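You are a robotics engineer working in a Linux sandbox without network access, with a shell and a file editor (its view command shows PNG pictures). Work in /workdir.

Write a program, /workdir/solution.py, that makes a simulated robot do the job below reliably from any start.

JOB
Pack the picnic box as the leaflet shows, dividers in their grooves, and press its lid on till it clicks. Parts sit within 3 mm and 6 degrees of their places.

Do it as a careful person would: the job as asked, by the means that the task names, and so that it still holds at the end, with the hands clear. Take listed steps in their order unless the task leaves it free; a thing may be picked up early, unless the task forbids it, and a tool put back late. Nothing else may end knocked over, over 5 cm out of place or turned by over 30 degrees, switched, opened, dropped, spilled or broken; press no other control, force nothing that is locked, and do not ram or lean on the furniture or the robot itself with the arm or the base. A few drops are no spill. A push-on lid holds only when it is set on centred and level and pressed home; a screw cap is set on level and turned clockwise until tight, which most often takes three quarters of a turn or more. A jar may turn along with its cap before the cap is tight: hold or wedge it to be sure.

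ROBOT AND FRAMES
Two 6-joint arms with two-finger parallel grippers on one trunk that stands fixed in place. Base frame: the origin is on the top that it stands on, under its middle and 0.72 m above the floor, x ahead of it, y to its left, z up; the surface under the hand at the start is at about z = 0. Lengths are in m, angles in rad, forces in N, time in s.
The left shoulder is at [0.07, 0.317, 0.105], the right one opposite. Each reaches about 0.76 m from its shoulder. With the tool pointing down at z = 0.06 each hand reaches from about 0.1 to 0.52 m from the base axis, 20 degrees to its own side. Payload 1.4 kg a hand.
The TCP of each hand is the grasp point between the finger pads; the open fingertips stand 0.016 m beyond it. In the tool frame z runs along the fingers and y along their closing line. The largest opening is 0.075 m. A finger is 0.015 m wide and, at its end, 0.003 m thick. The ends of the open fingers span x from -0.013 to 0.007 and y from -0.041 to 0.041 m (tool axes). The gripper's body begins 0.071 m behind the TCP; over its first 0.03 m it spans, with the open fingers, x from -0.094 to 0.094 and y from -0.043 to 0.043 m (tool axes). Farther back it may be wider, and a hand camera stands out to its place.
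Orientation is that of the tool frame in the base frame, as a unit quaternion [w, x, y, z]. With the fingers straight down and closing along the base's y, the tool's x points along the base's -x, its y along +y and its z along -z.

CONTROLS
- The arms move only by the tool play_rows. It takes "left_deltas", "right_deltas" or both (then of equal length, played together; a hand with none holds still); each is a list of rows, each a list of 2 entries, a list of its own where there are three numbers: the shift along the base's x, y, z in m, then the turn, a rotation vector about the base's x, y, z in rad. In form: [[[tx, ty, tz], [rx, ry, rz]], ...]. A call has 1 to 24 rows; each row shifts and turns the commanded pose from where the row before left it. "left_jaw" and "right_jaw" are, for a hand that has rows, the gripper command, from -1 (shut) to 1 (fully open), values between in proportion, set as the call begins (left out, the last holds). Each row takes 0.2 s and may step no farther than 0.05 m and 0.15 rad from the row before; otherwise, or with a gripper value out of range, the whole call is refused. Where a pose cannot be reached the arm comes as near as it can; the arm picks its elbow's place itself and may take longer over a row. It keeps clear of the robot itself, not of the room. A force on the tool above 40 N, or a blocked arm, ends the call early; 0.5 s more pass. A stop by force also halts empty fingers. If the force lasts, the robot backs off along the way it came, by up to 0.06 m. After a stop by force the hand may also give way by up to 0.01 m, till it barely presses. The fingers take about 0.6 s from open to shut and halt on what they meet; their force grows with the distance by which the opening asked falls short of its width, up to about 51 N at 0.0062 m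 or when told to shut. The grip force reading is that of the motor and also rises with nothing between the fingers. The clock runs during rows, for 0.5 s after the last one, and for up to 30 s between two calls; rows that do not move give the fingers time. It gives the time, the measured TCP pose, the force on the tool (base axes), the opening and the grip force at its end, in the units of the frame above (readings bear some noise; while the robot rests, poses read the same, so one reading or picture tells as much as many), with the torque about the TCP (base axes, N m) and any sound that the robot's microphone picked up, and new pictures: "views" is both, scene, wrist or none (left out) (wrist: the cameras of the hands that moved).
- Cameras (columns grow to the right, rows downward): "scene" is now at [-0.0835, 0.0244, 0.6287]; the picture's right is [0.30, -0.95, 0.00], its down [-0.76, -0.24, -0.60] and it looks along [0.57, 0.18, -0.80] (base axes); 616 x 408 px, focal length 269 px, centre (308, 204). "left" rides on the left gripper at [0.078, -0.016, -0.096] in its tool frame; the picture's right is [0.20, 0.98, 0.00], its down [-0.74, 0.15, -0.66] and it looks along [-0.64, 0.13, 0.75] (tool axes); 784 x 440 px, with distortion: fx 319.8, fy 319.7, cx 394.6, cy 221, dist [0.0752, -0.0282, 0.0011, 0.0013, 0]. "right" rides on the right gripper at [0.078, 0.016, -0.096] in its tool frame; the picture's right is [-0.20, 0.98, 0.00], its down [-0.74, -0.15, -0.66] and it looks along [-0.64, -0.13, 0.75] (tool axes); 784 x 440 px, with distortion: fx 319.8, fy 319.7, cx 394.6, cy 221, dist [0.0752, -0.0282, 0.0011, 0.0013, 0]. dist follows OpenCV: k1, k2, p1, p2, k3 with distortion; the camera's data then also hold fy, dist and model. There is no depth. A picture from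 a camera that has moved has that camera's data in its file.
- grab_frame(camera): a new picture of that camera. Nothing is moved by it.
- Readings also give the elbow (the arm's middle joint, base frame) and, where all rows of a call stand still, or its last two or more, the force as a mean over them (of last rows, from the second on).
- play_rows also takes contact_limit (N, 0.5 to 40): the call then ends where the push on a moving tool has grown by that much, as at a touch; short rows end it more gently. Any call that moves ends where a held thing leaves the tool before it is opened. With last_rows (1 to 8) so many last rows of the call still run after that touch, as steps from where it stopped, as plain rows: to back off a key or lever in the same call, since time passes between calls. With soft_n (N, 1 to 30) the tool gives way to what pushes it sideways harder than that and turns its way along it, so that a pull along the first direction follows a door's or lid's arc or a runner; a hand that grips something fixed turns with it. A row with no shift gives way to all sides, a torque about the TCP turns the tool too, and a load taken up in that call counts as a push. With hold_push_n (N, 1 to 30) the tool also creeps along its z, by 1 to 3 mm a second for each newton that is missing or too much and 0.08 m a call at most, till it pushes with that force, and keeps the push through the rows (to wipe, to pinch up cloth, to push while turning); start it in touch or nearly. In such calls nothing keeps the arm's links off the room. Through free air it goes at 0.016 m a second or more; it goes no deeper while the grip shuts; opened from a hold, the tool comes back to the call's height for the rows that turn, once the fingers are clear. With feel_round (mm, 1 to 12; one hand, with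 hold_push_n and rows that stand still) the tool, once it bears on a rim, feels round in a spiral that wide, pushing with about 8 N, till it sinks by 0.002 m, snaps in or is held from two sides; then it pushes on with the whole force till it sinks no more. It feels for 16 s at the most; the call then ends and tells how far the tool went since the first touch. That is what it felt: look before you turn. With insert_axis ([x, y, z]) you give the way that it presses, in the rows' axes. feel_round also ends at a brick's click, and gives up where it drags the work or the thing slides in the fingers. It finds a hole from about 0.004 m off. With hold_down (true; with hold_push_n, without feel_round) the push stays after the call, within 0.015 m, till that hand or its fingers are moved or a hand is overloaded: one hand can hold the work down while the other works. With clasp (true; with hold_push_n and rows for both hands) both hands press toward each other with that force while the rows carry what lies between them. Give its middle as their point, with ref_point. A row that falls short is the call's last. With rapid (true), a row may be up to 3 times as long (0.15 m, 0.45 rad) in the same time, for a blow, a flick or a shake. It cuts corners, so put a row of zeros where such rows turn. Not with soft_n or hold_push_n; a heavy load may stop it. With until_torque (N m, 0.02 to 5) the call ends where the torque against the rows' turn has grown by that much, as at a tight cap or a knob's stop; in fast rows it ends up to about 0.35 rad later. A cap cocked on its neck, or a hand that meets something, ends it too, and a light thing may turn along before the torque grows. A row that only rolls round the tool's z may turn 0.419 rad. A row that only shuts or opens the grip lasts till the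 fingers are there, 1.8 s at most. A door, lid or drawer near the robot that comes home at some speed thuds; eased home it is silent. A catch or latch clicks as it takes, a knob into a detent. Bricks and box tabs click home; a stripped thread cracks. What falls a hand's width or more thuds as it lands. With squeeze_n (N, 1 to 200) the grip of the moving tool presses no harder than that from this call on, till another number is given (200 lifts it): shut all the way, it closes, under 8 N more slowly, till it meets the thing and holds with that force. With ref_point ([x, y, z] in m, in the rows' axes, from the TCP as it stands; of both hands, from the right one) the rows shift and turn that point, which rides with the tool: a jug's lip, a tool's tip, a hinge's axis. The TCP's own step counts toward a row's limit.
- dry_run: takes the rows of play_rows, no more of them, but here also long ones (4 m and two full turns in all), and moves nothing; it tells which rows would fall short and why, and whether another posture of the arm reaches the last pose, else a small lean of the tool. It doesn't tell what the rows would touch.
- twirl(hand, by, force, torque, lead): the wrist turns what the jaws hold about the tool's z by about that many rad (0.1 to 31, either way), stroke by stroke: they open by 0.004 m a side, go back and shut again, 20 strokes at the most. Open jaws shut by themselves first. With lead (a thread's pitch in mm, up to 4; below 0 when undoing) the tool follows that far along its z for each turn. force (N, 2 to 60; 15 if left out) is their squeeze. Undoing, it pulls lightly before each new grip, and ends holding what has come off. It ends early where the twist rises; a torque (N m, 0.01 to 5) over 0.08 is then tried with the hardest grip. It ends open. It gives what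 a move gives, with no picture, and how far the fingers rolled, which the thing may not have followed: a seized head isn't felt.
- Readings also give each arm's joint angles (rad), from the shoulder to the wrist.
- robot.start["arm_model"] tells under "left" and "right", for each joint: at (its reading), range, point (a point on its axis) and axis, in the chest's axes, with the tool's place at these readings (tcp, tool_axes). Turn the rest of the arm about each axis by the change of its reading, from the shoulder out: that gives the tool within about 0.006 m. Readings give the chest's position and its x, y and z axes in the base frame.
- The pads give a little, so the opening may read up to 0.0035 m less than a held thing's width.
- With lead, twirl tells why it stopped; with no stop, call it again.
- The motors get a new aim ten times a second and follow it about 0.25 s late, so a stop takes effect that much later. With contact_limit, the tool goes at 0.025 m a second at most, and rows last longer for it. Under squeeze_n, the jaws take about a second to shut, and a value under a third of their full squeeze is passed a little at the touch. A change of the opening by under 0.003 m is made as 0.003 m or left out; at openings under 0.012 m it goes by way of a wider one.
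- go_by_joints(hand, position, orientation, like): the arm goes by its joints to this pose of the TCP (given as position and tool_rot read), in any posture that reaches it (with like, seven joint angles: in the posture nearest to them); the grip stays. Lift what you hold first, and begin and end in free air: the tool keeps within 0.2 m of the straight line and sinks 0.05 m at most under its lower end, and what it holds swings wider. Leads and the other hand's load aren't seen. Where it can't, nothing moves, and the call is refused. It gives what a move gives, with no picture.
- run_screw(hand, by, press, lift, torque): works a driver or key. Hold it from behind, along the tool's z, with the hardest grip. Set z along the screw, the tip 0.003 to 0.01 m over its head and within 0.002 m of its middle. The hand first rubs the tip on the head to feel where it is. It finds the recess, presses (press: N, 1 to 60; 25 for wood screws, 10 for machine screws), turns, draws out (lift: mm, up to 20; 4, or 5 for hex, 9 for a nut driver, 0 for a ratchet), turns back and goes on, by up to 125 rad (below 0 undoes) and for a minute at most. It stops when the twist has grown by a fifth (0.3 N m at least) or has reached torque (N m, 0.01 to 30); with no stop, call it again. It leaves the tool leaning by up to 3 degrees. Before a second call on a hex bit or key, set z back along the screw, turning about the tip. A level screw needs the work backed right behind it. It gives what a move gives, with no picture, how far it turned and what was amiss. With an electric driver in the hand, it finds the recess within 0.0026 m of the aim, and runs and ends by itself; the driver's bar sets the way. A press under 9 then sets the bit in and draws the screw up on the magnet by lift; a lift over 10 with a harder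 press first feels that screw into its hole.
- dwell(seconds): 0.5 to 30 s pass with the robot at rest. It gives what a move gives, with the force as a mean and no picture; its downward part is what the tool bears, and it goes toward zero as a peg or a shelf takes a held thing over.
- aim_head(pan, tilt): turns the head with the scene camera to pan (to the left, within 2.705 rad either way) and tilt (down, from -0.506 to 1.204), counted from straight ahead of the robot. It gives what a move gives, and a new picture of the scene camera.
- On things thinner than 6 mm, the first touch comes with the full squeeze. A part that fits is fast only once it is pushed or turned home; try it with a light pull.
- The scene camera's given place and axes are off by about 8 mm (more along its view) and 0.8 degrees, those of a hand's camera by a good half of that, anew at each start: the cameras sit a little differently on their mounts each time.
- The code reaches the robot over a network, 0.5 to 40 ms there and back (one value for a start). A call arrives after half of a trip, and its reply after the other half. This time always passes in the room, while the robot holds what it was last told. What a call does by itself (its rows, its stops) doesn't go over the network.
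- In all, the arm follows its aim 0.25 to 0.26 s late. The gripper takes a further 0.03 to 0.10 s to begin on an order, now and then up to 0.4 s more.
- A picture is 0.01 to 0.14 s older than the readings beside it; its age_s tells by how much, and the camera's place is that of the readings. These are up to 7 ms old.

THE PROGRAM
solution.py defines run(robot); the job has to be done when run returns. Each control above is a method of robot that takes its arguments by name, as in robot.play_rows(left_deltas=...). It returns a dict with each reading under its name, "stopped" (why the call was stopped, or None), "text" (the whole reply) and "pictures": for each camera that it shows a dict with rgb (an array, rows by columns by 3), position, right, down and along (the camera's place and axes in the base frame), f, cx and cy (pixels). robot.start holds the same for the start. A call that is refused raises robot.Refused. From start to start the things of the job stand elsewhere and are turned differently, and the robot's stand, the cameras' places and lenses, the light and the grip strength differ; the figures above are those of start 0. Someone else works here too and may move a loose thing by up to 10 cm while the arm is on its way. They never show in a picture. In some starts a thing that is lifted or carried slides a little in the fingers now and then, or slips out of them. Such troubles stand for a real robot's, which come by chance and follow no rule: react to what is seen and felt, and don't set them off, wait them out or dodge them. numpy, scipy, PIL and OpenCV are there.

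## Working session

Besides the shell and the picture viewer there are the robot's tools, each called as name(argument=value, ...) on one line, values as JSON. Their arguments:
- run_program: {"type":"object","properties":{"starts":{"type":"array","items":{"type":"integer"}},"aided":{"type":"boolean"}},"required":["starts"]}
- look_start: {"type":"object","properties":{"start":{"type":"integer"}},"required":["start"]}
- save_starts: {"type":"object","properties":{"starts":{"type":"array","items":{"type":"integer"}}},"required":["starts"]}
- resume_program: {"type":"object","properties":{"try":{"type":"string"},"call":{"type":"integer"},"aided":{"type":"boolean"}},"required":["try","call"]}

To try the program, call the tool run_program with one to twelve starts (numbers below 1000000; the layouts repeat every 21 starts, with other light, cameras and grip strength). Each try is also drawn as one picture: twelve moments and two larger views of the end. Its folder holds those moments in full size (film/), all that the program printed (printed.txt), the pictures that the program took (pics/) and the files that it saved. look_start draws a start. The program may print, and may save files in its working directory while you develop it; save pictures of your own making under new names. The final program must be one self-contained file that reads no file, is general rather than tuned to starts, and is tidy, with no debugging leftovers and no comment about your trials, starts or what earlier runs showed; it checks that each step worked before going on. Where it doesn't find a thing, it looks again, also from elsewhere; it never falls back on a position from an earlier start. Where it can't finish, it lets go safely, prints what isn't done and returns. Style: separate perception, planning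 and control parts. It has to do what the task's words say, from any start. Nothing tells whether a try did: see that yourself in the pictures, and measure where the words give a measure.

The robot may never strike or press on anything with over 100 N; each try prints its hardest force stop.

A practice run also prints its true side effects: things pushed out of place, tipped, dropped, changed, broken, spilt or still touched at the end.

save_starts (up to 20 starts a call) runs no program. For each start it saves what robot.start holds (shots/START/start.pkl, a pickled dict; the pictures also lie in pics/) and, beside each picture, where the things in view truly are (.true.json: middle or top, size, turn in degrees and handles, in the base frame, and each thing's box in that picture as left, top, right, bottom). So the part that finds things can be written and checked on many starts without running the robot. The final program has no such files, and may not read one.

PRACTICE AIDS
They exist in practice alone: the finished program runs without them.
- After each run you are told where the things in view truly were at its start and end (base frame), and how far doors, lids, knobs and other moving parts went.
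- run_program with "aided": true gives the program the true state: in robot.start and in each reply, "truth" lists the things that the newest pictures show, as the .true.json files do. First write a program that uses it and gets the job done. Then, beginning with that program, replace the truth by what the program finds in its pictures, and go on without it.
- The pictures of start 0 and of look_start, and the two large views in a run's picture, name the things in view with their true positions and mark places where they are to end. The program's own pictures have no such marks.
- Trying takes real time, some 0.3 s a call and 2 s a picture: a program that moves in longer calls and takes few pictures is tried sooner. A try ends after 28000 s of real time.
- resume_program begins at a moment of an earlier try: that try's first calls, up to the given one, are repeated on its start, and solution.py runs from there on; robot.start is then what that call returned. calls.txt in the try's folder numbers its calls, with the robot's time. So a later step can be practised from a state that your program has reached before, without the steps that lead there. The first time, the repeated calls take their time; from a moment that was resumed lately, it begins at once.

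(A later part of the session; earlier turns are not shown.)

```bash
cd /workdir; cat src/d_scene.py
```

```text
# ======================================================================================
# Perception: one joint belief about the arms, the cameras and the things
# ======================================================================================

class Belief:
    """A Gaussian over all the small errors; each user owns a slot of it."""

    def __init__(self):
        self.mean, self.cov = np.zeros(0), np.zeros((0, 0))

    def claim(self, sigma):
        slot = slice(len(self.mean), len(self.mean) + len(sigma))
        self.mean, self.cov = np.pad(self.mean, (0, len(sigma))), np.pad(self.cov, (0, len(sigma)))
        self.reset(slot, np.diag(sigma ** 2))
        return slot

    def reset(self, slot, covariance):
        self.fade(slot, np.zeros(len(covariance)), covariance)

    def fade(self, slot, keep, covariance):
        self.mean[slot] *= keep
        self.cov[slot] *= keep[:, None]
        self.cov[:, slot] *= keep
        self.cov[slot, slot] += covariance

    def update(self, slopes, information, pull):
        """Take in evidence about slopes @ errors."""
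        cross = self.cov @ slopes.T
        gain = cross @ np.linalg.inv(np.eye(len(pull)) + information @ slopes @ cross)
        self.mean += gain @ pull
        self.cov -= gain @ information @ cross.T
        self.cov = (self.cov + self.cov.T) / 2


class Node:
    """Something with an uncertain pose on its parent; without a parent it is on the table."""

    def __init__(self, belief, parent=None, base=None, sigma=np.zeros(6)):
        self.belief, self.parent, self.base = belief, parent, base
        self.slot = belief.claim(sigma)

    @property
    def local(self):
        return self.base @ twisted(self.belief.mean[self.slot])

    @property
    def pose(self):
        return self.parent.pose @ self.local if self.parent else self.local

    def slopes(self):
        """The twist of this node, about the base frame's origin, per error."""
        slopes = self.parent.slopes() if self.parent else np.zeros((6, len(self.belief.mean)))
        slopes[:, self.slot] += adjoint(self.pose)
        return slopes


class Thing(Node):
    """A part or an obstacle. It is known once found, and sure once seen from close by."""

    def __init__(self, belief, kind):
        super().__init__(belief)
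        self.kind, self.solids = kind, kind.solids
        self.sure, self.seen, self.missed = False, -1, -1

    @property
    def known(self):
        return self.base is not None

    @property
    def middle(self):
        return (self.pose @ shift(*self.kind.middle))[:3, 3]

    def put(self, pose, sigma, parent=None):
        """Start afresh at a pose, with deviations about the middle in the parent's axes."""
        self.parent, self.base = parent, inverse(parent.pose) @ pose if parent else pose
        self.belief.reset(self.slot, doubt(self.kind, self.base, sigma))
        self.solids = self.kind.solids

    def squash(self, factor):
        """Note that the fingers which hold it press it thinner by a factor."""
        self.solids = [solid.squashed(self.local[1, :3], factor) for solid in self.kind.solids]

    def loosen(self, sigma):
        self.belief.fade(self.slot, np.ones(6), doubt(self.kind, self.base, sigma))

    def forget(self):
        self.parent, self.base, self.sure = None, None, False


def doubt(kind, pose, sigma):
    change = adjoint(frame(pose[:3, :3].T, kind.middle))
    return change @ np.diag(sigma ** 2) @ change.T


class Hand:
    """Where a tool truly is: its reading, bent by joint offsets, sag, play and the arm's footing."""

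    PLAY = np.full(6, 0.12 * DEG)
    MASSES = np.array([1.2, 1.0, 0.4, 1.2])     # upper arm, forearm, wrist, gripper
    SHARES = np.array([[0, .5, .5, 0, 0, 0], [0, 0, .5, .5, 0, 0], [0, 0, 0, 1, 0, 0], [0, 0, 0, 0, 0, 1]])
    BORNE = np.arange(6)[:, None] <= np.array([1, 2, 3, 5])

    def __init__(self, belief, name, start):
        self.belief, self.name, self.parent = belief, name, None
        self.linkage = Linkage(start["arm_model"][name])
        self.footing = belief.claim(spread(7, 0.8))
        self.offsets = belief.claim(np.full(6, 1.5 * DEG))
        self.softness = belief.claim(np.array([0, 3, 4, 10, 10, 10]) * 1e-3)
        self.play = belief.claim(self.PLAY)
        self.joints = self.width = self.held = None
        self.read(start)
        mount = inverse(self.reading) @ camera_pose(start["pictures"][name])
        self.camera = Node(belief, self, mount, spread(3.3, 0.4))

    def read(self, reply):
        w, *xyz = reply[self.name + "_tool_rot"]
        self.reading = frame(Rotation.from_quat([*xyz, w]).as_matrix(), reply[self.name + "_position"])
        self.force = np.array(reply[self.name + "_wrist_force"])
        joints, width = self.linkage.joints(self.reading), reply[self.name + "_grip_width"]
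        if self.joints is not None:
            keep = np.exp(-(abs(joints - self.joints) - 0.001).clip(0) / 0.08)
            self.belief.fade(self.play, keep, np.diag(self.PLAY ** 2 * (1 - keep ** 2)))
        if self.width is None or abs(width - self.width) > 0.25 * MM:
            self.width, self.solids = width, finger_solids(width)
        self.joints = joints
        self.axes, self.loads = self._mechanics(joints)
        self._cache = None, None

    def _mechanics(self, joints):
        """The joints' unit twists and the torque that gravity puts on each."""
        links = self.linkage.links(joints)
        points = np.stack([link[..., :3, 3] for link in links], -2)
        axes = np.stack([link[..., :3, axis] for link, axis in zip(links, Linkage.AXES)], -2)
        weights = self.SHARES @ points
        weights[..., 3, :] -= 0.07 * axes[..., 5, :]
        levers = weights[..., None, :, :] - points[..., None, :]
        torques = 9.8 * (levers[..., 0] * axes[..., 1:2] - levers[..., 1] * axes[..., 0:1])
        return np.concatenate([np.cross(points, axes), axes], -1), (torques * self.BORNE) @ self.MASSES

    def truth(self, reading):
        """The true tool pose at a reading, or at a stack of them."""
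        mean, joints = self.belief.mean, self.linkage.joints(reading)
        bent = joints + mean[self.offsets] + mean[self.play] + mean[self.softness] * self._mechanics(joints)[1]
        base = shift(*self.linkage.base)
        footing = base @ twisted(mean[self.footing]) @ inverse(base)
        return footing @ self.linkage.tool(bent) @ inverse(self.linkage.tool(joints)) @ reading

    def reading_for(self, pose, rounds=3):
        """The reading at which the tool is truly at a pose."""
        reading = pose
        for _ in range(rounds):
            reading = reading @ inverse(self.truth(reading)) @ pose
        return reading

    @property
    def pose(self):
        key = self.belief.mean.tobytes()
        if self._cache[0] != key:
            self._cache = key, self.truth(self.reading)
        return self._cache[1]

    def slopes(self):
        slopes = np.zeros((6, len(self.belief.mean)))
        slopes[:, self.footing] = adjoint(shift(*self.linkage.base))
        slopes[:, self.offsets] = slopes[:, self.play] = self.axes.T
        slopes[:, self.softness] = self.axes.T * self.loads
        return slopes


def camera_pose(data):
    axes = np.array([data["right"], data["down"], data["along"]], float).T
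    return frame(Rotation.from_matrix(axes).as_matrix(), data["position"])


def heading(pose):
    return np.arctan2(pose[1, 0], pose[0, 0])


def resting(kind, pose, point):
    """The pose moved so that the thing rests on the level of a point, with its middle above that point."""
    points = carry(pose, kind.points)
    middle = carry(pose, kind.middle[None])[0]
    return shift(point[0] - middle[0], point[1] - middle[1], point[2] - points[:, 2].min()) @ pose


def pinched(kind, held, planned):
    """A thing's pose in the tool's frame once the pads have centred it and turned it flat against them."""
    axis = held[:3, :3] @ planned[1, :3]
    if kind.is_round:
        axis = np.array([0, 1, 0]) - held[:3, 2] * held[1, 2]
    swing = np.cross(axis / norm(axis), (0, 1, 0))
    held = shift(*BITE) @ twisted(np.r_[0, 0, 0, swing]) @ shift(*-BITE) @ held
    return shift(y=-carry(held, kind.middle[None])[0, 1]) @ held


class Scene:
    """Finds and follows everything on the table in the pictures it is given."""

    def __init__(self, start):
        self.belief = belief = Belief()
        self.hands = {name: Hand(belief, name, start) for name in HANDS}
        self.cameras = {name: hand.camera for name, hand in self.hands.items()}
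        self.cameras["scene"] = Node(belief, sigma=spread(np.array([8, 8, 14]), 0.9))
        self.gains = dict.fromkeys(self.cameras, np.array([0.95, 1.0, 1.12]))
        self.mat, self.box, self.leaflet, self.rack, self.cloth, self.lid = (
            Thing(belief, kind) for kind in (MAT, BOX, LEAFLET, RACK, CLOTH, LID))
        self.parts = [Thing(belief, kind) for kind, *_ in PLAN]
        self.things = [self.mat, self.box, *self.parts, self.lid, self.leaflet, self.rack, self.cloth]
        self.count, self.focus = 0, None

    def read(self, reply):
        for hand in self.hands.values():
            hand.read(reply)

    def take(self, hand, thing, planned, width):
        """Note that a hand has closed on a thing of some width, about as planned (thing in the tool's frame)."""
        held = pinched(thing.kind, inverse(hand.pose) @ thing.pose, planned)
        turns = np.array([2, 3, 2]) if thing.kind.small else np.array([0.7, 0.7, 0.4])
        thing.put(hand.pose @ held, spread(np.array([1.2, 0.3, 0.7]), turns), hand)
        thing.squash(min((hand.width + 0.5 * MM) / width, 1) if thing.kind.small else 1)
        hand.held = thing

    def leave(self, hand, parent):
        """Note that a hand has let go of what it held, in the box or on the table."""
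        thing, hand.held = hand.held, None
        thing.put(thing.pose, spread(1.5, 3 if thing.kind.small else 1.5), parent)
        if parent:
            self.jostle()

    def jostle(self):
        """Allow for the box, and for what is in it, having been touched."""
        self.box.loosen(spread(np.array([0.6, 0.6, 0]), np.array([0, 0, 0.3])))
        for thing in self.parts:
            if thing.parent is self.box and thing.kind.small:
                thing.loosen(spread(np.array([0.4, 0.4, 0.1]), np.array([0.3, 0.3, 1])))

    def observe(self, name, data):
        """Update the belief with one picture."""
        self.count += 1
        for thing in (hand.held for hand in self.hands.values() if hand.held):
            thing.loosen(spread(np.array([0.2, 0.05, 0.2]), np.array([0.1, 0.5 if thing.kind.small else 0.2, 0.1])))
        self.picture, self.camera = Picture(data, self.gains[name]), self.cameras[name]
        self.close = name != "scene"
        self.fits = []  #DEV
        if not self.close:
            self.camera.base = camera_pose(data)
            if not self.mat.known:
                self._find_mat()
        if not self.mat.known or (self.close and not self.leaflet.known):
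            return
        if self._balance(name):
            self.picture = Picture(data, self.gains[name])
        self._calibrate()
        for thing in (self.mat, self.box, *self.parts, self.lid):
            if thing.known and (thing.sure or not self.close or thing in (self.mat, self.box)):
                self._follow(thing)
        if not self.close and not self.leaflet.known:
            self._find_surroundings()
        sought = [t for t in (self.box, self.lid, *self.parts)
                  if not t.known or t.missed > t.seen or (self.close and not t.sure)]
        for kind in dict.fromkeys(t.kind for t in sought):
            self._search([t for t in sought if t.kind is kind])
        if not self.rack.sure:
            self._find_rack()

    # ---- what a picture should show ---------------------------------------------------

    def _others(self, *but):
        """Everything else that can hide a thing, as (solid, pose in the camera's frame)."""
        view = inverse(self.camera.pose)
        nodes = [t for t in self.things if t.known and t is not self.mat] + list(self.hands.values())
        nodes = [node for node in nodes if node not in but]
        poses = [view @ node.pose for node in nodes]
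        return [(solid, pose) for node, pose in zip(nodes, poses) for solid in node.solids if solid.paint != "clear"]

    def _relation(self, node):
        """A node's pose in the camera's frame, its twist per error, and that twist's covariance."""
        slopes = adjoint(inverse(node.pose)) @ (node.slopes() - self.camera.slopes())
        return inverse(self.camera.pose) @ node.pose, slopes, slopes @ self.belief.cov @ slopes.T

    def _on_level(self, pixels, height):
        """Where the sight lines through pixels meet a level plane."""
        eye = self.camera.pose
        rays = self.picture.rays(np.asarray(pixels, float)) @ eye[:3, :3].T
        return eye[:3, 3] + rays * ((height - eye[2, 3]) / rays[:, 2:].clip(max=-1e-3))

    def _blobs(self, mask, height, least):
        """The patches of a mask, each as a sample of its points on a level plane and its area there."""
        count, labels, stats, _ = cv2.connectedComponentsWithStats(mask.astype("u1"))
        for label in range(1, count):
            x, y, width, rows, size = stats[label]
            if size >= least:
                pixels = np.argwhere(labels[y:y + rows, x:x + width] == label)[::size // 1500 + 1, ::-1] + (x, y)
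                points = self._on_level(pixels, height)
                depth = carry(inverse(self.camera.pose), points)[:, 2].mean()
                yield points, size * (depth / self.picture.focal[0]) ** 2

    def _balance(self, name):
        """Set the camera's white balance from the bare mat; tells whether it changed."""
        grid = np.stack(np.meshgrid(np.arange(-0.38, 0.39, 0.01), np.arange(-0.13, 0.14, 0.01), [0.006]), -1)
        points = carry(inverse(self.camera.pose) @ self.mat.pose, grid.reshape(-1, 3))
        points = points[self.picture.shows(self.picture.pixels(points))]
        points = points[~hidden(points, self._others(self.mat), 8 * MM)]
        pixels = self.picture.pixels(points)[None]
        bare = probe(self.picture.paint("mat"), pixels)[0] > 0.2 if len(points) else np.zeros(0, bool)
        if bare.sum() < 120:
            return False
        gain = MAT_COLOUR / np.median(probe(self.picture.raw, pixels)[0][bare], axis=0)
        changed = abs(gain / self.gains[name] - 1).max() > 0.05
        self.gains[name] = (gain + self.gains[name]) / 2 if self.close and not changed else gain
        return changed

    # ---- following known things -------------------------------------------------------

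    def _accept(self, match, slopes, pose, middle, radius):
        """Fuse a match, allowing for small faults of the shape and the lens."""
        blur = 0.12 * MM + 0.15 * norm((pose @ shift(*middle))[:3, 3]) / self.picture.focal[0]
        change = adjoint(shift(*middle))
        floor = change @ np.diag(np.repeat([blur, blur / radius], 3) ** 2) @ change.T
        soften = np.linalg.inv(np.eye(6) + match.information @ floor)
        self.belief.update(slopes, soften @ match.information, soften @ match.pull)

    def _calibrate(self):
        """Learn from the fingers how a hand's camera sits on its mount."""
        hand = self.camera.parent
        if hand is None or hand.width < 20 * MM or np.trace(self.belief.cov[self.camera.slot, self.camera.slot]) < 1e-6:
            return
        pose, slopes, covariance = self._relation(hand)
        match = fit(self.picture, hand.solids, pose, covariance, self._others(hand), rounds=7)
        self.fits.append(("fingers", match))  #DEV
        if match and match.count > 120 and match.support > 0.8:
            self._accept(match, slopes, pose, np.zeros(3), 0.05)

    def _track(self, thing, others, slack=np.zeros(6)):
        """Fit a thing near where it is believed to be, allowing it to have strayed by a slack."""
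        pose, _, covariance = self._relation(thing)
        covariance = covariance + doubt(thing.kind, thing.base, slack)
        outline = Outline(self.picture, thing.solids, pose, others)
        if len(outline) < 16:
            return None
        moves = outline.slopes(pose)
        reach = 3 * np.sqrt(((moves @ covariance) * moves).sum(1)).max()
        start = None
        if reach > 6 and thing.kind is not MAT:
            start = slide_onto(self.picture, thing.solids, pose, others, min(reach, 70))[0]
        return fit(self.picture, thing.solids, pose, covariance, others, start)

    def _follow(self, thing):
        kind = thing.kind
        distance = norm(thing.middle - self.camera.pose[:3, 3])
        if (thing.sure and not self.close) or (self.close and distance > 0.26 + 2 * kind.radius):
            return
        others = self._others(thing)
        match = self._track(thing, others)
        if match and match.support < 0.75 and match.count > 24 and self.close and kind is not MAT:
            slack = spread(3, 6) if kind.small or kind in DIVIDERS else spread(np.array([3, 3, 0.3]), np.array([0.3, 0.3, 2]))
            wider = self._track(thing, others, slack)
            if wider and wider.support > max(0.65, match.support + 0.2) and wider.count > 0.7 * match.count:
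                thing.loosen(slack)
                match = wider
                self.fits.append(("WIDE", None))  #DEV
        self.fits.append((kind.name, match))  #DEV
        if match and match.support > (0.35 if kind is MAT else 0.55):
            thing.loosen(spread(0.08, 0.2) * kind.small)
            pose, slopes, _ = self._relation(thing)
            self._accept(match, slopes, pose, kind.middle, kind.radius)
            thing.seen, thing.sure = self.count, thing.sure or self.close
        elif match and match.count > 30 and match.support < 0.3:
            thing.missed = self.count

    # ---- finding things ---------------------------------------------------------------

    def _find_mat(self):
        """The mat is the cool rectangle on the warm table that bears the box; its y axis points ahead."""
        cell, (_, saturation, value) = 0.005, self.picture.hsv
        span = np.arange(-200, 201) * cell
        grid = np.stack(np.meshgrid(span, span, [MAT.height]), -1)[:, :, 0]
        pixels = self.picture.pixels(carry(inverse(self.camera.pose), grid))
        coolness = probe((1 - saturation / 0.35).clip(0, 1) * (value > 0.25), pixels) * self.picture.shows(pixels)
        yellow = probe(self.picture.paint("yellow"), pixels) * self.picture.shows(pixels)
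        length, width = np.round(2 * MAT.half / cell).astype(int)
        best = 0.25, None
        for yaw in range(-180, 0, 3):
            spin = cv2.getRotationMatrix2D((200, 200), yaw, 1)
            plan, box = (cv2.warpAffine(image.astype("f4"), spin, image.shape) for image in (coolness, yellow))
            band, ends = cv2.blur(plan, (length, 5)), cv2.blur(plan, (5, width))
            sides = np.maximum(*(np.roll(band, k * (width // 2 + 3), 0) for k in (-1, 1)))
            ends = np.maximum(*(np.roll(ends, k * (length // 2 + 3), 1) for k in (-1, 1)))
            borne = cv2.dilate(cv2.blur(box, (30, 22)), np.ones((width // 3, length // 2)))
            score = (cv2.blur(plan, (length, width)) - 0.7 * sides - 0.3 * ends) * (borne / 0.6).clip(0, 1)
            row, column = np.unravel_index(score.argmax(), score.shape)
            if score.max() > best[0]:
                best = score.max(), turn(2, yaw * DEG) @ shift(span[column], span[row])
        print(best[0]) if PRINT else 0  #DEV
        if best[1] is not None:
            self.mat.put(best[1], spread(np.array([20, 20, 0.1]), np.array([0.01, 0.01, 3])))

    def on_mat(self, point):
        """How far a point lies inside the mat's edge, seen from above."""
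        return (MAT.half - abs(carry(inverse(self.mat.pose), np.atleast_2d(point))[:, :2])).min(1)

    def _rest(self, kind, lean, yaw, point):
        """The pose, and the doubt about it, of a thing at rest with its middle over a point."""
        inside = self.on_mat(point)[0]
        astride = kind.small and abs(inside) < kind.radius + 10 * MM
        level = RACK_FLOOR if kind in DIVIDERS else MAT.height * np.clip(0.5 + inside / 0.03, 0, 1)
        pose = resting(kind, turn(2, yaw) @ turn(1, lean * DEG), (point[0], point[1], level))
        tilt = 12 if astride or lean else 4 if kind.small else 1.0
        return pose, spread(np.array([10, 10, 3 if astride else 1]), np.array([tilt, tilt, 12]))

    def _candidates(self, kind, wanted):
        """Points over which lies a patch of a kind's topmost paint that nothing else accounts for."""
        mark = max((s for s in kind.solids if s.paint in PAINTS), key=lambda s: s.high[2])
        size = np.sort(mark.high - mark.low)
        view = inverse(self.camera.pose)
        screen = [(solid, view @ self.leaflet.pose) for solid in LEAFLET.solids]
        owners = [(solid, view @ other.pose) for other in self.things
                  if other.known and other not in wanted and other.missed <= other.seen
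                  and any(s.paint == mark.paint for s in other.solids)
                  for solid in other.solids if solid.paint != "clear"]
        mask = self.picture.paint(mark.paint) > 0.5
        for points, area in self._blobs(mask, mark.centre[2] + 4 * MM, 40 if self.close else 3):
            point, seen = points.mean(0), carry(view, points)
            u, v, _ = carry(inverse(self.mat.pose), point[None])[0]
            if (0.08 < area / (size[1] * size[2]) < 3 and abs(u) < 0.6 and -0.4 < v < 0.3
                    and (not self.close or norm(seen.mean(0)) < 0.3 + kind.radius)
                    and hidden(seen, screen, 3 * MM).mean() < 0.5 and hidden(2 * seen, owners, 2 * MM).mean() < 0.6):
                yield point

    def _recognise(self, kind, point, others):
        """Try a kind over a point in each of its ways of resting; gives the best (merit, pose, sigma, match)."""
        view = inverse(self.camera.pose)
        reach = np.clip(kind.radius * self.picture.focal[0] / norm(carry(view, point[None])[0]) / 2, 3, 30)
        trials, found = [], []
        for lean in (0, *kind.topples):
            step = 15 if not kind.small else 30 if self.close else 45
            yaws = range(-90, 90, step) if not kind.is_round else range(0, 360, step) if lean else [0]
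            for yaw in yaws:
                pose, sigma = self._rest(kind, lean, heading(self.mat.pose) + yaw * DEG, point)
                slid, score = slide_onto(self.picture, kind.solids, view @ pose, others, reach)
                trials.append((score + 0.1 * (lean == 0), pose, sigma, slid))
        for score, pose, sigma, slid in sorted(trials, key=lambda trial: -trial[0])[:4 if self.close else 2]:
            slopes = adjoint(inverse(pose)) @ self.camera.slopes()
            covariance = doubt(kind, pose, sigma) + slopes @ self.belief.cov @ slopes.T
            match = fit(self.picture, kind.solids, view @ pose, covariance, others, slid) if score > 0.15 else None
            if match and match.count > 20 and match.contrast > 0.3:
                found.append((match.support + match.contrast + 0.05 * (pose[2, 2] > 0.9), pose, sigma, match))
        return max(found, key=lambda entry: entry[0], default=(0,))

    def _worth_a_try(self, point, wanted):
        """A patch is examined if it lies where a wanted thing should be, or could be in the hand's way."""
        if any(t.known and norm((t.middle - point)[:2]) < 25 * MM + t.kind.radius / 3 for t in wanted):
            return True
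        lost = [t for t in wanted if not t.known or t.missed > t.seen]
        if self.focus in lost:
            return True
        boxed = self.box.known and (abs(carry(inverse(self.box.pose), point[None])[0, :2]) < BOX.half + 10 * MM).all()
        return lost and not boxed and (not self.close or norm((self.camera.parent.pose[:3, 3] - point)[:2]) < 0.12)

    def _search(self, wanted):
        """Look for things of one kind that are unknown, gone from their place or not yet seen from close by."""
        kind, others = wanted[0].kind, self._others(*wanted)
        found = [self._recognise(kind, point, others) for point in self._candidates(kind, wanted)
                 if self._worth_a_try(point, wanted)]
        taken = []
        for merit, pose, sigma, match in sorted((f for f in found if f[0] > 1.0), key=lambda entry: -entry[0]):
            middle = (self.camera.pose @ match.pose @ shift(*kind.middle))[:3, 3]
            there = [t for t in wanted if t.known and norm(t.middle - middle) < 15 * MM + kind.radius]
            lost = [t for t in wanted if not t.known or t.missed > t.seen]
            thing = min(there or lost, key=lambda t: norm(t.middle - middle) if t.known else 0.12, default=None)
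            if thing and all(norm(middle - other) > kind.radius / 2 for other in taken):
                self.fits.append((kind.name + " found %.2f" % merit, match))  #DEV
                thing.put(pose, sigma)
                self._accept(match, self._relation(thing)[1], inverse(self.camera.pose) @ pose, kind.middle, kind.radius)
                thing.seen, thing.sure = self.count, self.close and match.support > 0.75
                wanted.remove(thing)
                taken.append(middle)

    def _find_surroundings(self):
        """The leaflet leans behind the mat, and a cloth may lie near it."""
        behind, sigma = self.mat.pose @ shift(y=0.18) @ turn(0, -30 * DEG), spread(np.array([15, 15, 1]), 1)
        match = fit(self.picture, LEAFLET.solids, inverse(self.camera.pose) @ behind, doubt(LEAFLET, behind, sigma), [])
        self.fits.append(("leaflet", match))  #DEV
        self.leaflet.put(self.camera.pose @ match.pose if match and match.support > 0.5 else behind, sigma, self.mat)
        patches = [(area, points.mean(0)) for points, area in self._blobs(self.picture.paint("teal") > 0.5, 0.025, 60)
                   if self.on_mat(points.mean(0))[0] > -0.3]
        if patches:
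            self.cloth.put(shift(*max(patches, key=lambda patch: patch[0])[1][:2]), spread(5, 1), self.mat)

    def _find_rack(self):
        """The rack lies under the two dividers while they stand side by side."""
        long, short = self.parts[:2]
        if long.known and short.known and not (long.parent or short.parent) and norm(long.middle - short.middle) < 0.06:
            x, y, _ = (long.middle + short.middle) / 2
            self.rack.put(shift(x, y, MAT.height) @ turn(2, heading(long.pose)), spread(1, 1), self.mat)
            self.rack.sure = long.sure and short.sure
```

```bash
cd /workdir; cat src/e_plan.py
```

```text
# ======================================================================================
# Planning
# ======================================================================================

CRUISE = 68 * MM    # everything on the table is lower than this
IMPOSSIBLE = 1e3


def _gripper_cloud():
    """Points on a shut gripper, and the side that each moves to as it opens."""
    points = []
    for z in (15.8, 14, 12, 10, 8, 5.5, 3, 0, -4, -8, -13, -19, -26, -35, -47, -55):
        back, front, inner, outer = (np.interp(z, FINGER[:, 0], column) for column in FINGER.T[1:])
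        across = np.linspace(back, front, 4 if z > -10 else 5)
        points += [(x, side * outer, z, side) for side in (-1, 1) for x in across]
        points += [(x, side * inner, z, side) for side in (-1, 1) for x in (back, front)]
    points += [(x, y, z, 0) for x in (-94, -45, 10) for y in (-62, -25, 25, 62) for z in (-58, -95)]
    points += [(x, y, z, 0) for x, z in ((68, -96), (86, -89), (102, -108), (-80, -166)) for y in (-27, 0, 27)]
    points = np.array(points, float)
    return points[:, :3] * MM, points[:, 3:] * (0, 1, 0)


GRIPPER, GRIPPER_SIDES = _gripper_cloud()


def gripper_points(width):
    return GRIPPER + GRIPPER_SIDES * np.reshape(width, np.shape(width) + (1, 1)) / 2


def load_points(hand):
    """Points on a gripper and on what it holds, in the tool's frame."""
    held = [carry(hand.held.local, hand.held.kind.points)] if hand.held else []
    return np.vstack([gripper_points(hand.width), *held])


def clearance(points, obstacles, enough, floor=True):
    """For each set of points, the distance to the table or the nearest (solid, pose)."""
    flat = points.reshape(-1, 3)
    room = np.minimum(flat[:, 2], enough) if floor else np.full(len(flat), enough)
    low, high = flat.min(0), flat.max(0)
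    for solid, pose in obstacles:
        centre = pose[:3, :3] @ solid.centre + pose[:3, 3]
        extent = abs(pose[:3, :3]) @ (solid.high - solid.low) / 2 + enough
        if (centre + extent > low).all() and (centre - extent < high).all():
            near = np.flatnonzero(flat[:, 2] < centre[2] + extent[2])
            near = near[(abs(flat[near, :2] - centre[:2]) < extent[:2]).all(1)]
            room[near] = np.minimum(room[near], solid.distance(carry(inverse(pose), flat[near])))
    return room.reshape(points.shape[:-1]).min(-1)


@dataclass(eq=False)
class Grip:
    """A way of holding a part: the tool's pose in the part's frame, up to the part's symmetry."""
    tool: np.ndarray
    width: float
    cost: float
    final: bool     # whether the part may go into the box held like this


def spins(kind):
    return turn(2, np.arange(0, 360, 10 if kind.is_round else 180) * DEG)


def grips(kind):
    if kind in DIVIDERS:
        pitches, offsets = (0, 10, 20), (-42,) if kind is LONG_DIVIDER else (0,)
    elif kind is LID:
        pitches, offsets = (-15, 0, 10, 20, 30, 40, 47, 54), (0,)
    else:
        pitches, offsets = (-44, -36, -15, 0, 10, 20, 30, 40, 47, 54), (0,) if kind.is_round else (0, -2.5)
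    found = []
    for pitch, offset, (rank, bite) in itertools.product(pitches, offsets, enumerate(kind.bites)):
        sideways = (0, 90) if kind in (LID, OMELETTE) and rank == 0 and offset == 0 else (0,)
        for side, roll in itertools.product(sideways, (0, -14, 14) if pitch > 45 and rank == 0 else (0,)):
            tool = (turn(2, side * DEG) @ shift(offset * MM, 0, bite * MM) @ turn(0, roll * DEG)
                    @ turn(1, -pitch * DEG) @ DOWN @ shift(*-BITE))
            half = kind.solids[0].high[0 if side else 1]
            cost = ((pitch - 10 * kind.small) / 35) ** 2 + 0.15 * rank + 1.5 * (roll != 0) + 0.3 * (side != 0)
            final = not side and not roll and -20 < pitch <= (40 if kind.small else 20)
            found.append(Grip(tool, 2 * half, cost, final))
    return found


@dataclass
class Move:
    """One pick and set-down: the hand, its pose in the part's frame, and the part's next resting pose."""
    hand: Hand
    tool: np.ndarray
    width: float
    opening: float
    spot: np.ndarray = None     # None for the part's place in the box


class Planner:
    """Chooses hands, grips, stops on the way and routes."""

    def __init__(self, scene):
        self.scene = scene
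        self.hands = list(scene.hands.values())
        self.barred = []    # (hand, tool pose) that the robot would not reach

    def place(self, thing):
        """Where the leaflet puts a thing, in the base frame."""
        if thing.kind is LID:
            return self.scene.box.pose @ shift(z=20 * MM)
        kind, u, v, angle = PLAN[self.scene.parts.index(thing)]
        level = FLOOR + CUP_FLOOR * (kind in (PINK_CAKE, GREEN_CAKE))
        return self.scene.box.pose @ shift(u * MM, v * MM, level) @ turn(2, angle * DEG)

    def obstacles(self, *but):
        poses = [(t, t.pose) for t in self.scene.things if t.known and t not in but and not isinstance(t.parent, Hand)]
        fixed = [(TRUNK, np.eye(4))] + [(FOOT, shift(*hand.linkage.base)) for hand in self.hands]
        return [(solid, pose) for thing, pose in poses for solid in thing.solids] + fixed

    def _rate(self, thing, pose, tools, widths, gap, tolerance=-0.2 * MM):
        """Cost per hand of each tool pose (part's frame) on a thing at a pose, and the room it leaves."""
        poses = pose @ tools
        slack = []
        for hand in self.hands:
            readings = hand.reading_for(poses, rounds=1)
            slack.append(np.minimum(hand.linkage.slack(readings), hand.linkage.slack(raised(hand, readings, 0.045)) + 0.03))
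        slack = np.array(slack)
        for hand, barred in self.barred:
            alike = (norm(poses[..., :3, 3] - barred[:3, 3]) < 0.03) & (poses[..., :3, 0] @ barred[:3, 0] > 0.93)
            slack[self.hands.index(hand)][alike] = 0
        room = np.full(slack.shape[1:], -1.0)
        usable = slack.max(0) > 0.04
        if usable.any():
            own = [(solid, pose) for solid in thing.solids[1:] if thing.kind is LID]
            points = carry(poses[usable], gripper_points(np.broadcast_to(widths, usable.shape)[usable] + 2 * gap))
            room[usable] = clearance(points, self.obstacles(thing) + own, 10 * MM)
        cost = np.exp(-(slack.clip(0) - 0.04) / 0.12) + 2 * np.exp(-room.clip(-2 * MM) / (1.5 * MM))
        return np.where((slack > 0.04) & (room > -tolerance), cost, IMPOSSIBLE), room

    def choose(self, thing, prefer=None):
        """The best next move for a thing, straight into the box or by way of a free spot; None if there is none."""
        kind, options = thing.kind, grips(thing.kind)
        tools = spins(kind) @ np.array([grip.tool for grip in options])[:, None]
        widths = np.array([[grip.width] for grip in options])
        own = np.array([grip.cost for grip in options])
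        final = np.array([grip.final for grip in options])

        def rate(pose):
            return self._rate(thing, pose, tools, widths, 3.5 * MM)

        put = np.full((2, len(options)), IMPOSSIBLE)
        put[:, final] = self._rate(thing, self.place(thing), tools[final], widths[final], 1.5 * MM)[0].min(-1)
        pick, room = rate(thing.pose)
        if prefer:
            kept = inverse(thing.pose) @ prefer[1]
            pick += 0.5 * (3 - (tools[..., :3, :3] * kept[:3, :3]).sum((-1, -2))).clip(max=0.6)
            pick[1 - self.hands.index(prefer[0])] += 1
        take = pick.min(-1) + own
        best = (take + put).min(), (take + put).argmin(), None
        if kind not in DIVIDERS and best[0] > 3 and take.min() < IMPOSSIBLE:
            spots = self._free_spots(thing)
            for spot in spots:
                for pose in (spot @ turn(2, a) for a in np.arange(1 if kind.is_round else 6) * 30 * DEG):
                    there = rate(pose)[0].min(-1)
                    total = take + there + (there + own + put).min() + 1.5
                    best = min(best, (total.min(), total.argmin(), pose), key=lambda entry: entry[0])
            if best[0] >= IMPOSSIBLE and spots:
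                best = self._turn_over(thing, spots[0], take, rate, own + put)
        if best[0] >= IMPOSSIBLE:
            return None
        hand, option = np.unravel_index(best[1], take.shape)
        spin = pick[hand, option].argmin()
        gap = 3.5 * MM + np.clip(room[option, spin] - 3 * MM, 0, 4.5 * MM)
        move = Move(self.hands[hand], tools[option, spin], options[option].width, options[option].width + 2 * gap, best[2])
        move.cost = best[0], room[option, spin]  #DEV
        return move

    def _turn_over(self, thing, spot, take, rate, put):
        """Lay a toppled thing down again, pointing a way from which it can be stood up."""
        upright = rate(spot)[0].min(-1)
        onward = upright + (upright + put).min()
        best = IMPOSSIBLE, 0, None
        for yaw in np.arange(8) * 45 * DEG:
            pose = resting(thing.kind, spot @ turn(2, yaw) @ turn(1, 90 * DEG), spot[:3, 3])
            there = rate(pose)[0].min(-1)
            total = take + there + (there + onward).min()
            best = min(best, (total.min(), total.argmin(), pose), key=lambda entry: entry[0])
        return best

    def _free_spots(self, thing):
        """Bare, level places to set a thing down: one handy for each arm, and one that both reach."""
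        grid = np.stack(np.meshgrid(np.arange(-0.4, 0.4, 0.015), np.arange(-0.27, 0.13, 0.015), [0.0]), -1)
        points = carry(self.scene.mat.pose, grid.reshape(-1, 3))
        inside = self.scene.on_mat(points)
        size = thing.kind.radius if thing.kind.small else norm(thing.kind.half)
        room = clearance(points[:, None] + (0, 0, 0.017), self.obstacles(thing, self.scene.mat), 0.2, floor=False) - size
        level = (abs(inside) > size + 5 * MM) if thing.kind.small else inside > 0.07
        reach = np.array([norm(points - hand.linkage.base) for hand in self.hands])
        crowding = 2 * np.exp(-room / 0.025) + IMPOSSIBLE * ~(level & (room > 8 * MM)) + 0.3 * (inside < 0)
        awkward = ((reach - 0.33) / 0.13) ** 2
        points[:, 2] = MAT.height * (inside > 0)
        costs = [crowding + extra for extra in (*awkward, awkward.mean(0))]
        picks = dict.fromkeys(cost.argmin() for cost in costs if cost.min() < 4)
        return [shift(*points[i]) @ turn(2, heading(self.scene.mat.pose)) for i in picks]

    def set_down(self, hand, pose, width):
        """The spin of the held thing at a pose that suits the hand best, and the room it leaves; None if none does."""
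        thing, options = hand.held, spins(hand.held.kind)
        cost, room = self._rate(thing, pose, options @ inverse(thing.local), width, 1.5 * MM, tolerance=1.5 * MM)
        best = cost[self.hands.index(hand)].argmin()
        return (options[best], room[best]) if cost[self.hands.index(hand), best] < IMPOSSIBLE else None

    def viewpoint(self, point, swing, distance):
        """A hand, and its pose for a look at a point from a distance beyond the fingertips."""
        best = None
        for hand, tilt, spin in itertools.product(self.hands, (0, 15, 30, 45), (0, -30, 30, -60, 60)):
            x, y, _ = point - hand.linkage.base
            pose = (shift(*point) @ turn(2, np.arctan2(y, x)) @ turn(1, -tilt * DEG) @ turn(2, swing + spin * DEG)
                    @ DOWN @ shift(0.2 * distance, 0, -distance - 16 * MM))
            pose[2, 3] += max(CRUISE - carry(pose, gripper_points(hand.width))[:, 2].min(), 0)
            room = clearance(carry(pose, gripper_points(OPEN)), self.obstacles(), 20 * MM)
            cost = (np.hypot(x, y) + 0.003 * tilt + 0.002 * abs(spin) + 50 * (20 * MM - room)
                    + IMPOSSIBLE * (hand.linkage.slack(hand.reading_for(pose, rounds=1)) < 0.06))
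            if best is None or cost < best[0]:
                best = cost, hand, pose
        return best[1:]

    def parking(self, hand):
        """A pose out of the way, close to the arm's foot."""
        outward = np.sign(hand.linkage.base[1]) * 15 * DEG
        return shift(*hand.linkage.base) @ turn(2, outward) @ shift(0.2, 0, 0.15) @ DOWN

    def crowds(self, idle, busy, point):
        """Whether an idle hand stands near the line on which the other arm reaches for a point."""
        line = np.linspace(busy.linkage.base, point, 12)
        here = idle.pose[:3, 3]
        return norm((line - here)[:, :2]).min() < 0.3 and norm(here - self.parking(idle)[:3, 3]) > 0.04

    def route(self, hand, start, goal):
        """Readings along a free way between two readings, clear of the table's things and the leaflet."""
        linkage, obstacles = hand.linkage, self.obstacles()
        cloud = load_points(hand)
        first, last = linkage.joints(start), linkage.joints(goal)
        share = np.linspace(0, 1, 41)
        straight = linkage.tool(first + (last - first) * share[:, None])
        true = hand.pose @ inverse(hand.reading)
        lowest = carry(true @ straight, cloud)[..., 2].min(1)
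        bulge = np.sin(share * np.pi).clip(0) ** 0.7
        sag = (np.minimum(np.interp(share, (0, 1), lowest[[0, -1]]), CRUISE) - lowest).clip(0)
        inward = linkage.base - straight[:, :3, 3] * (1, 1, 0)
        best = None
        for rise, retreat in ((0, 0), (0.02, 0), (0.04, 0), (0, 0.05), (0.04, 0.05), (0.02, 0.12), (0.06, 0.12), (0, -0.06)):
            way = straight.copy()
            way[:, 2, 3] += sag + rise * bulge
            way[:, :3, 3] += inward / norm(inward)[:, None] * retreat * bulge[:, None]
            room = clearance(carry(true @ way, cloud), obstacles, 15 * MM)
            merit = room.min() - min(room[0], room[-1]) - (linkage.slack(way[1:-1]).min() < 0.005)
            if best is None or merit > best[0]:
                best = merit, way
            if merit > -1 * MM:
                break
        return best[1]


def raised(hand, poses, height):
    """Tool poses lifted by a height, and drawn in as far as a stretched arm needs for that."""
    out = poses.copy()
    outward = (poses[..., :3, 3] - hand.linkage.base) * (1, 1, 0)
    out[..., 2, 3] += height
    out[..., :3, 3] -= outward / norm(outward)[..., None] * (height * 0.3 * (norm(outward) > 0.55))[..., None]
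    return out
```

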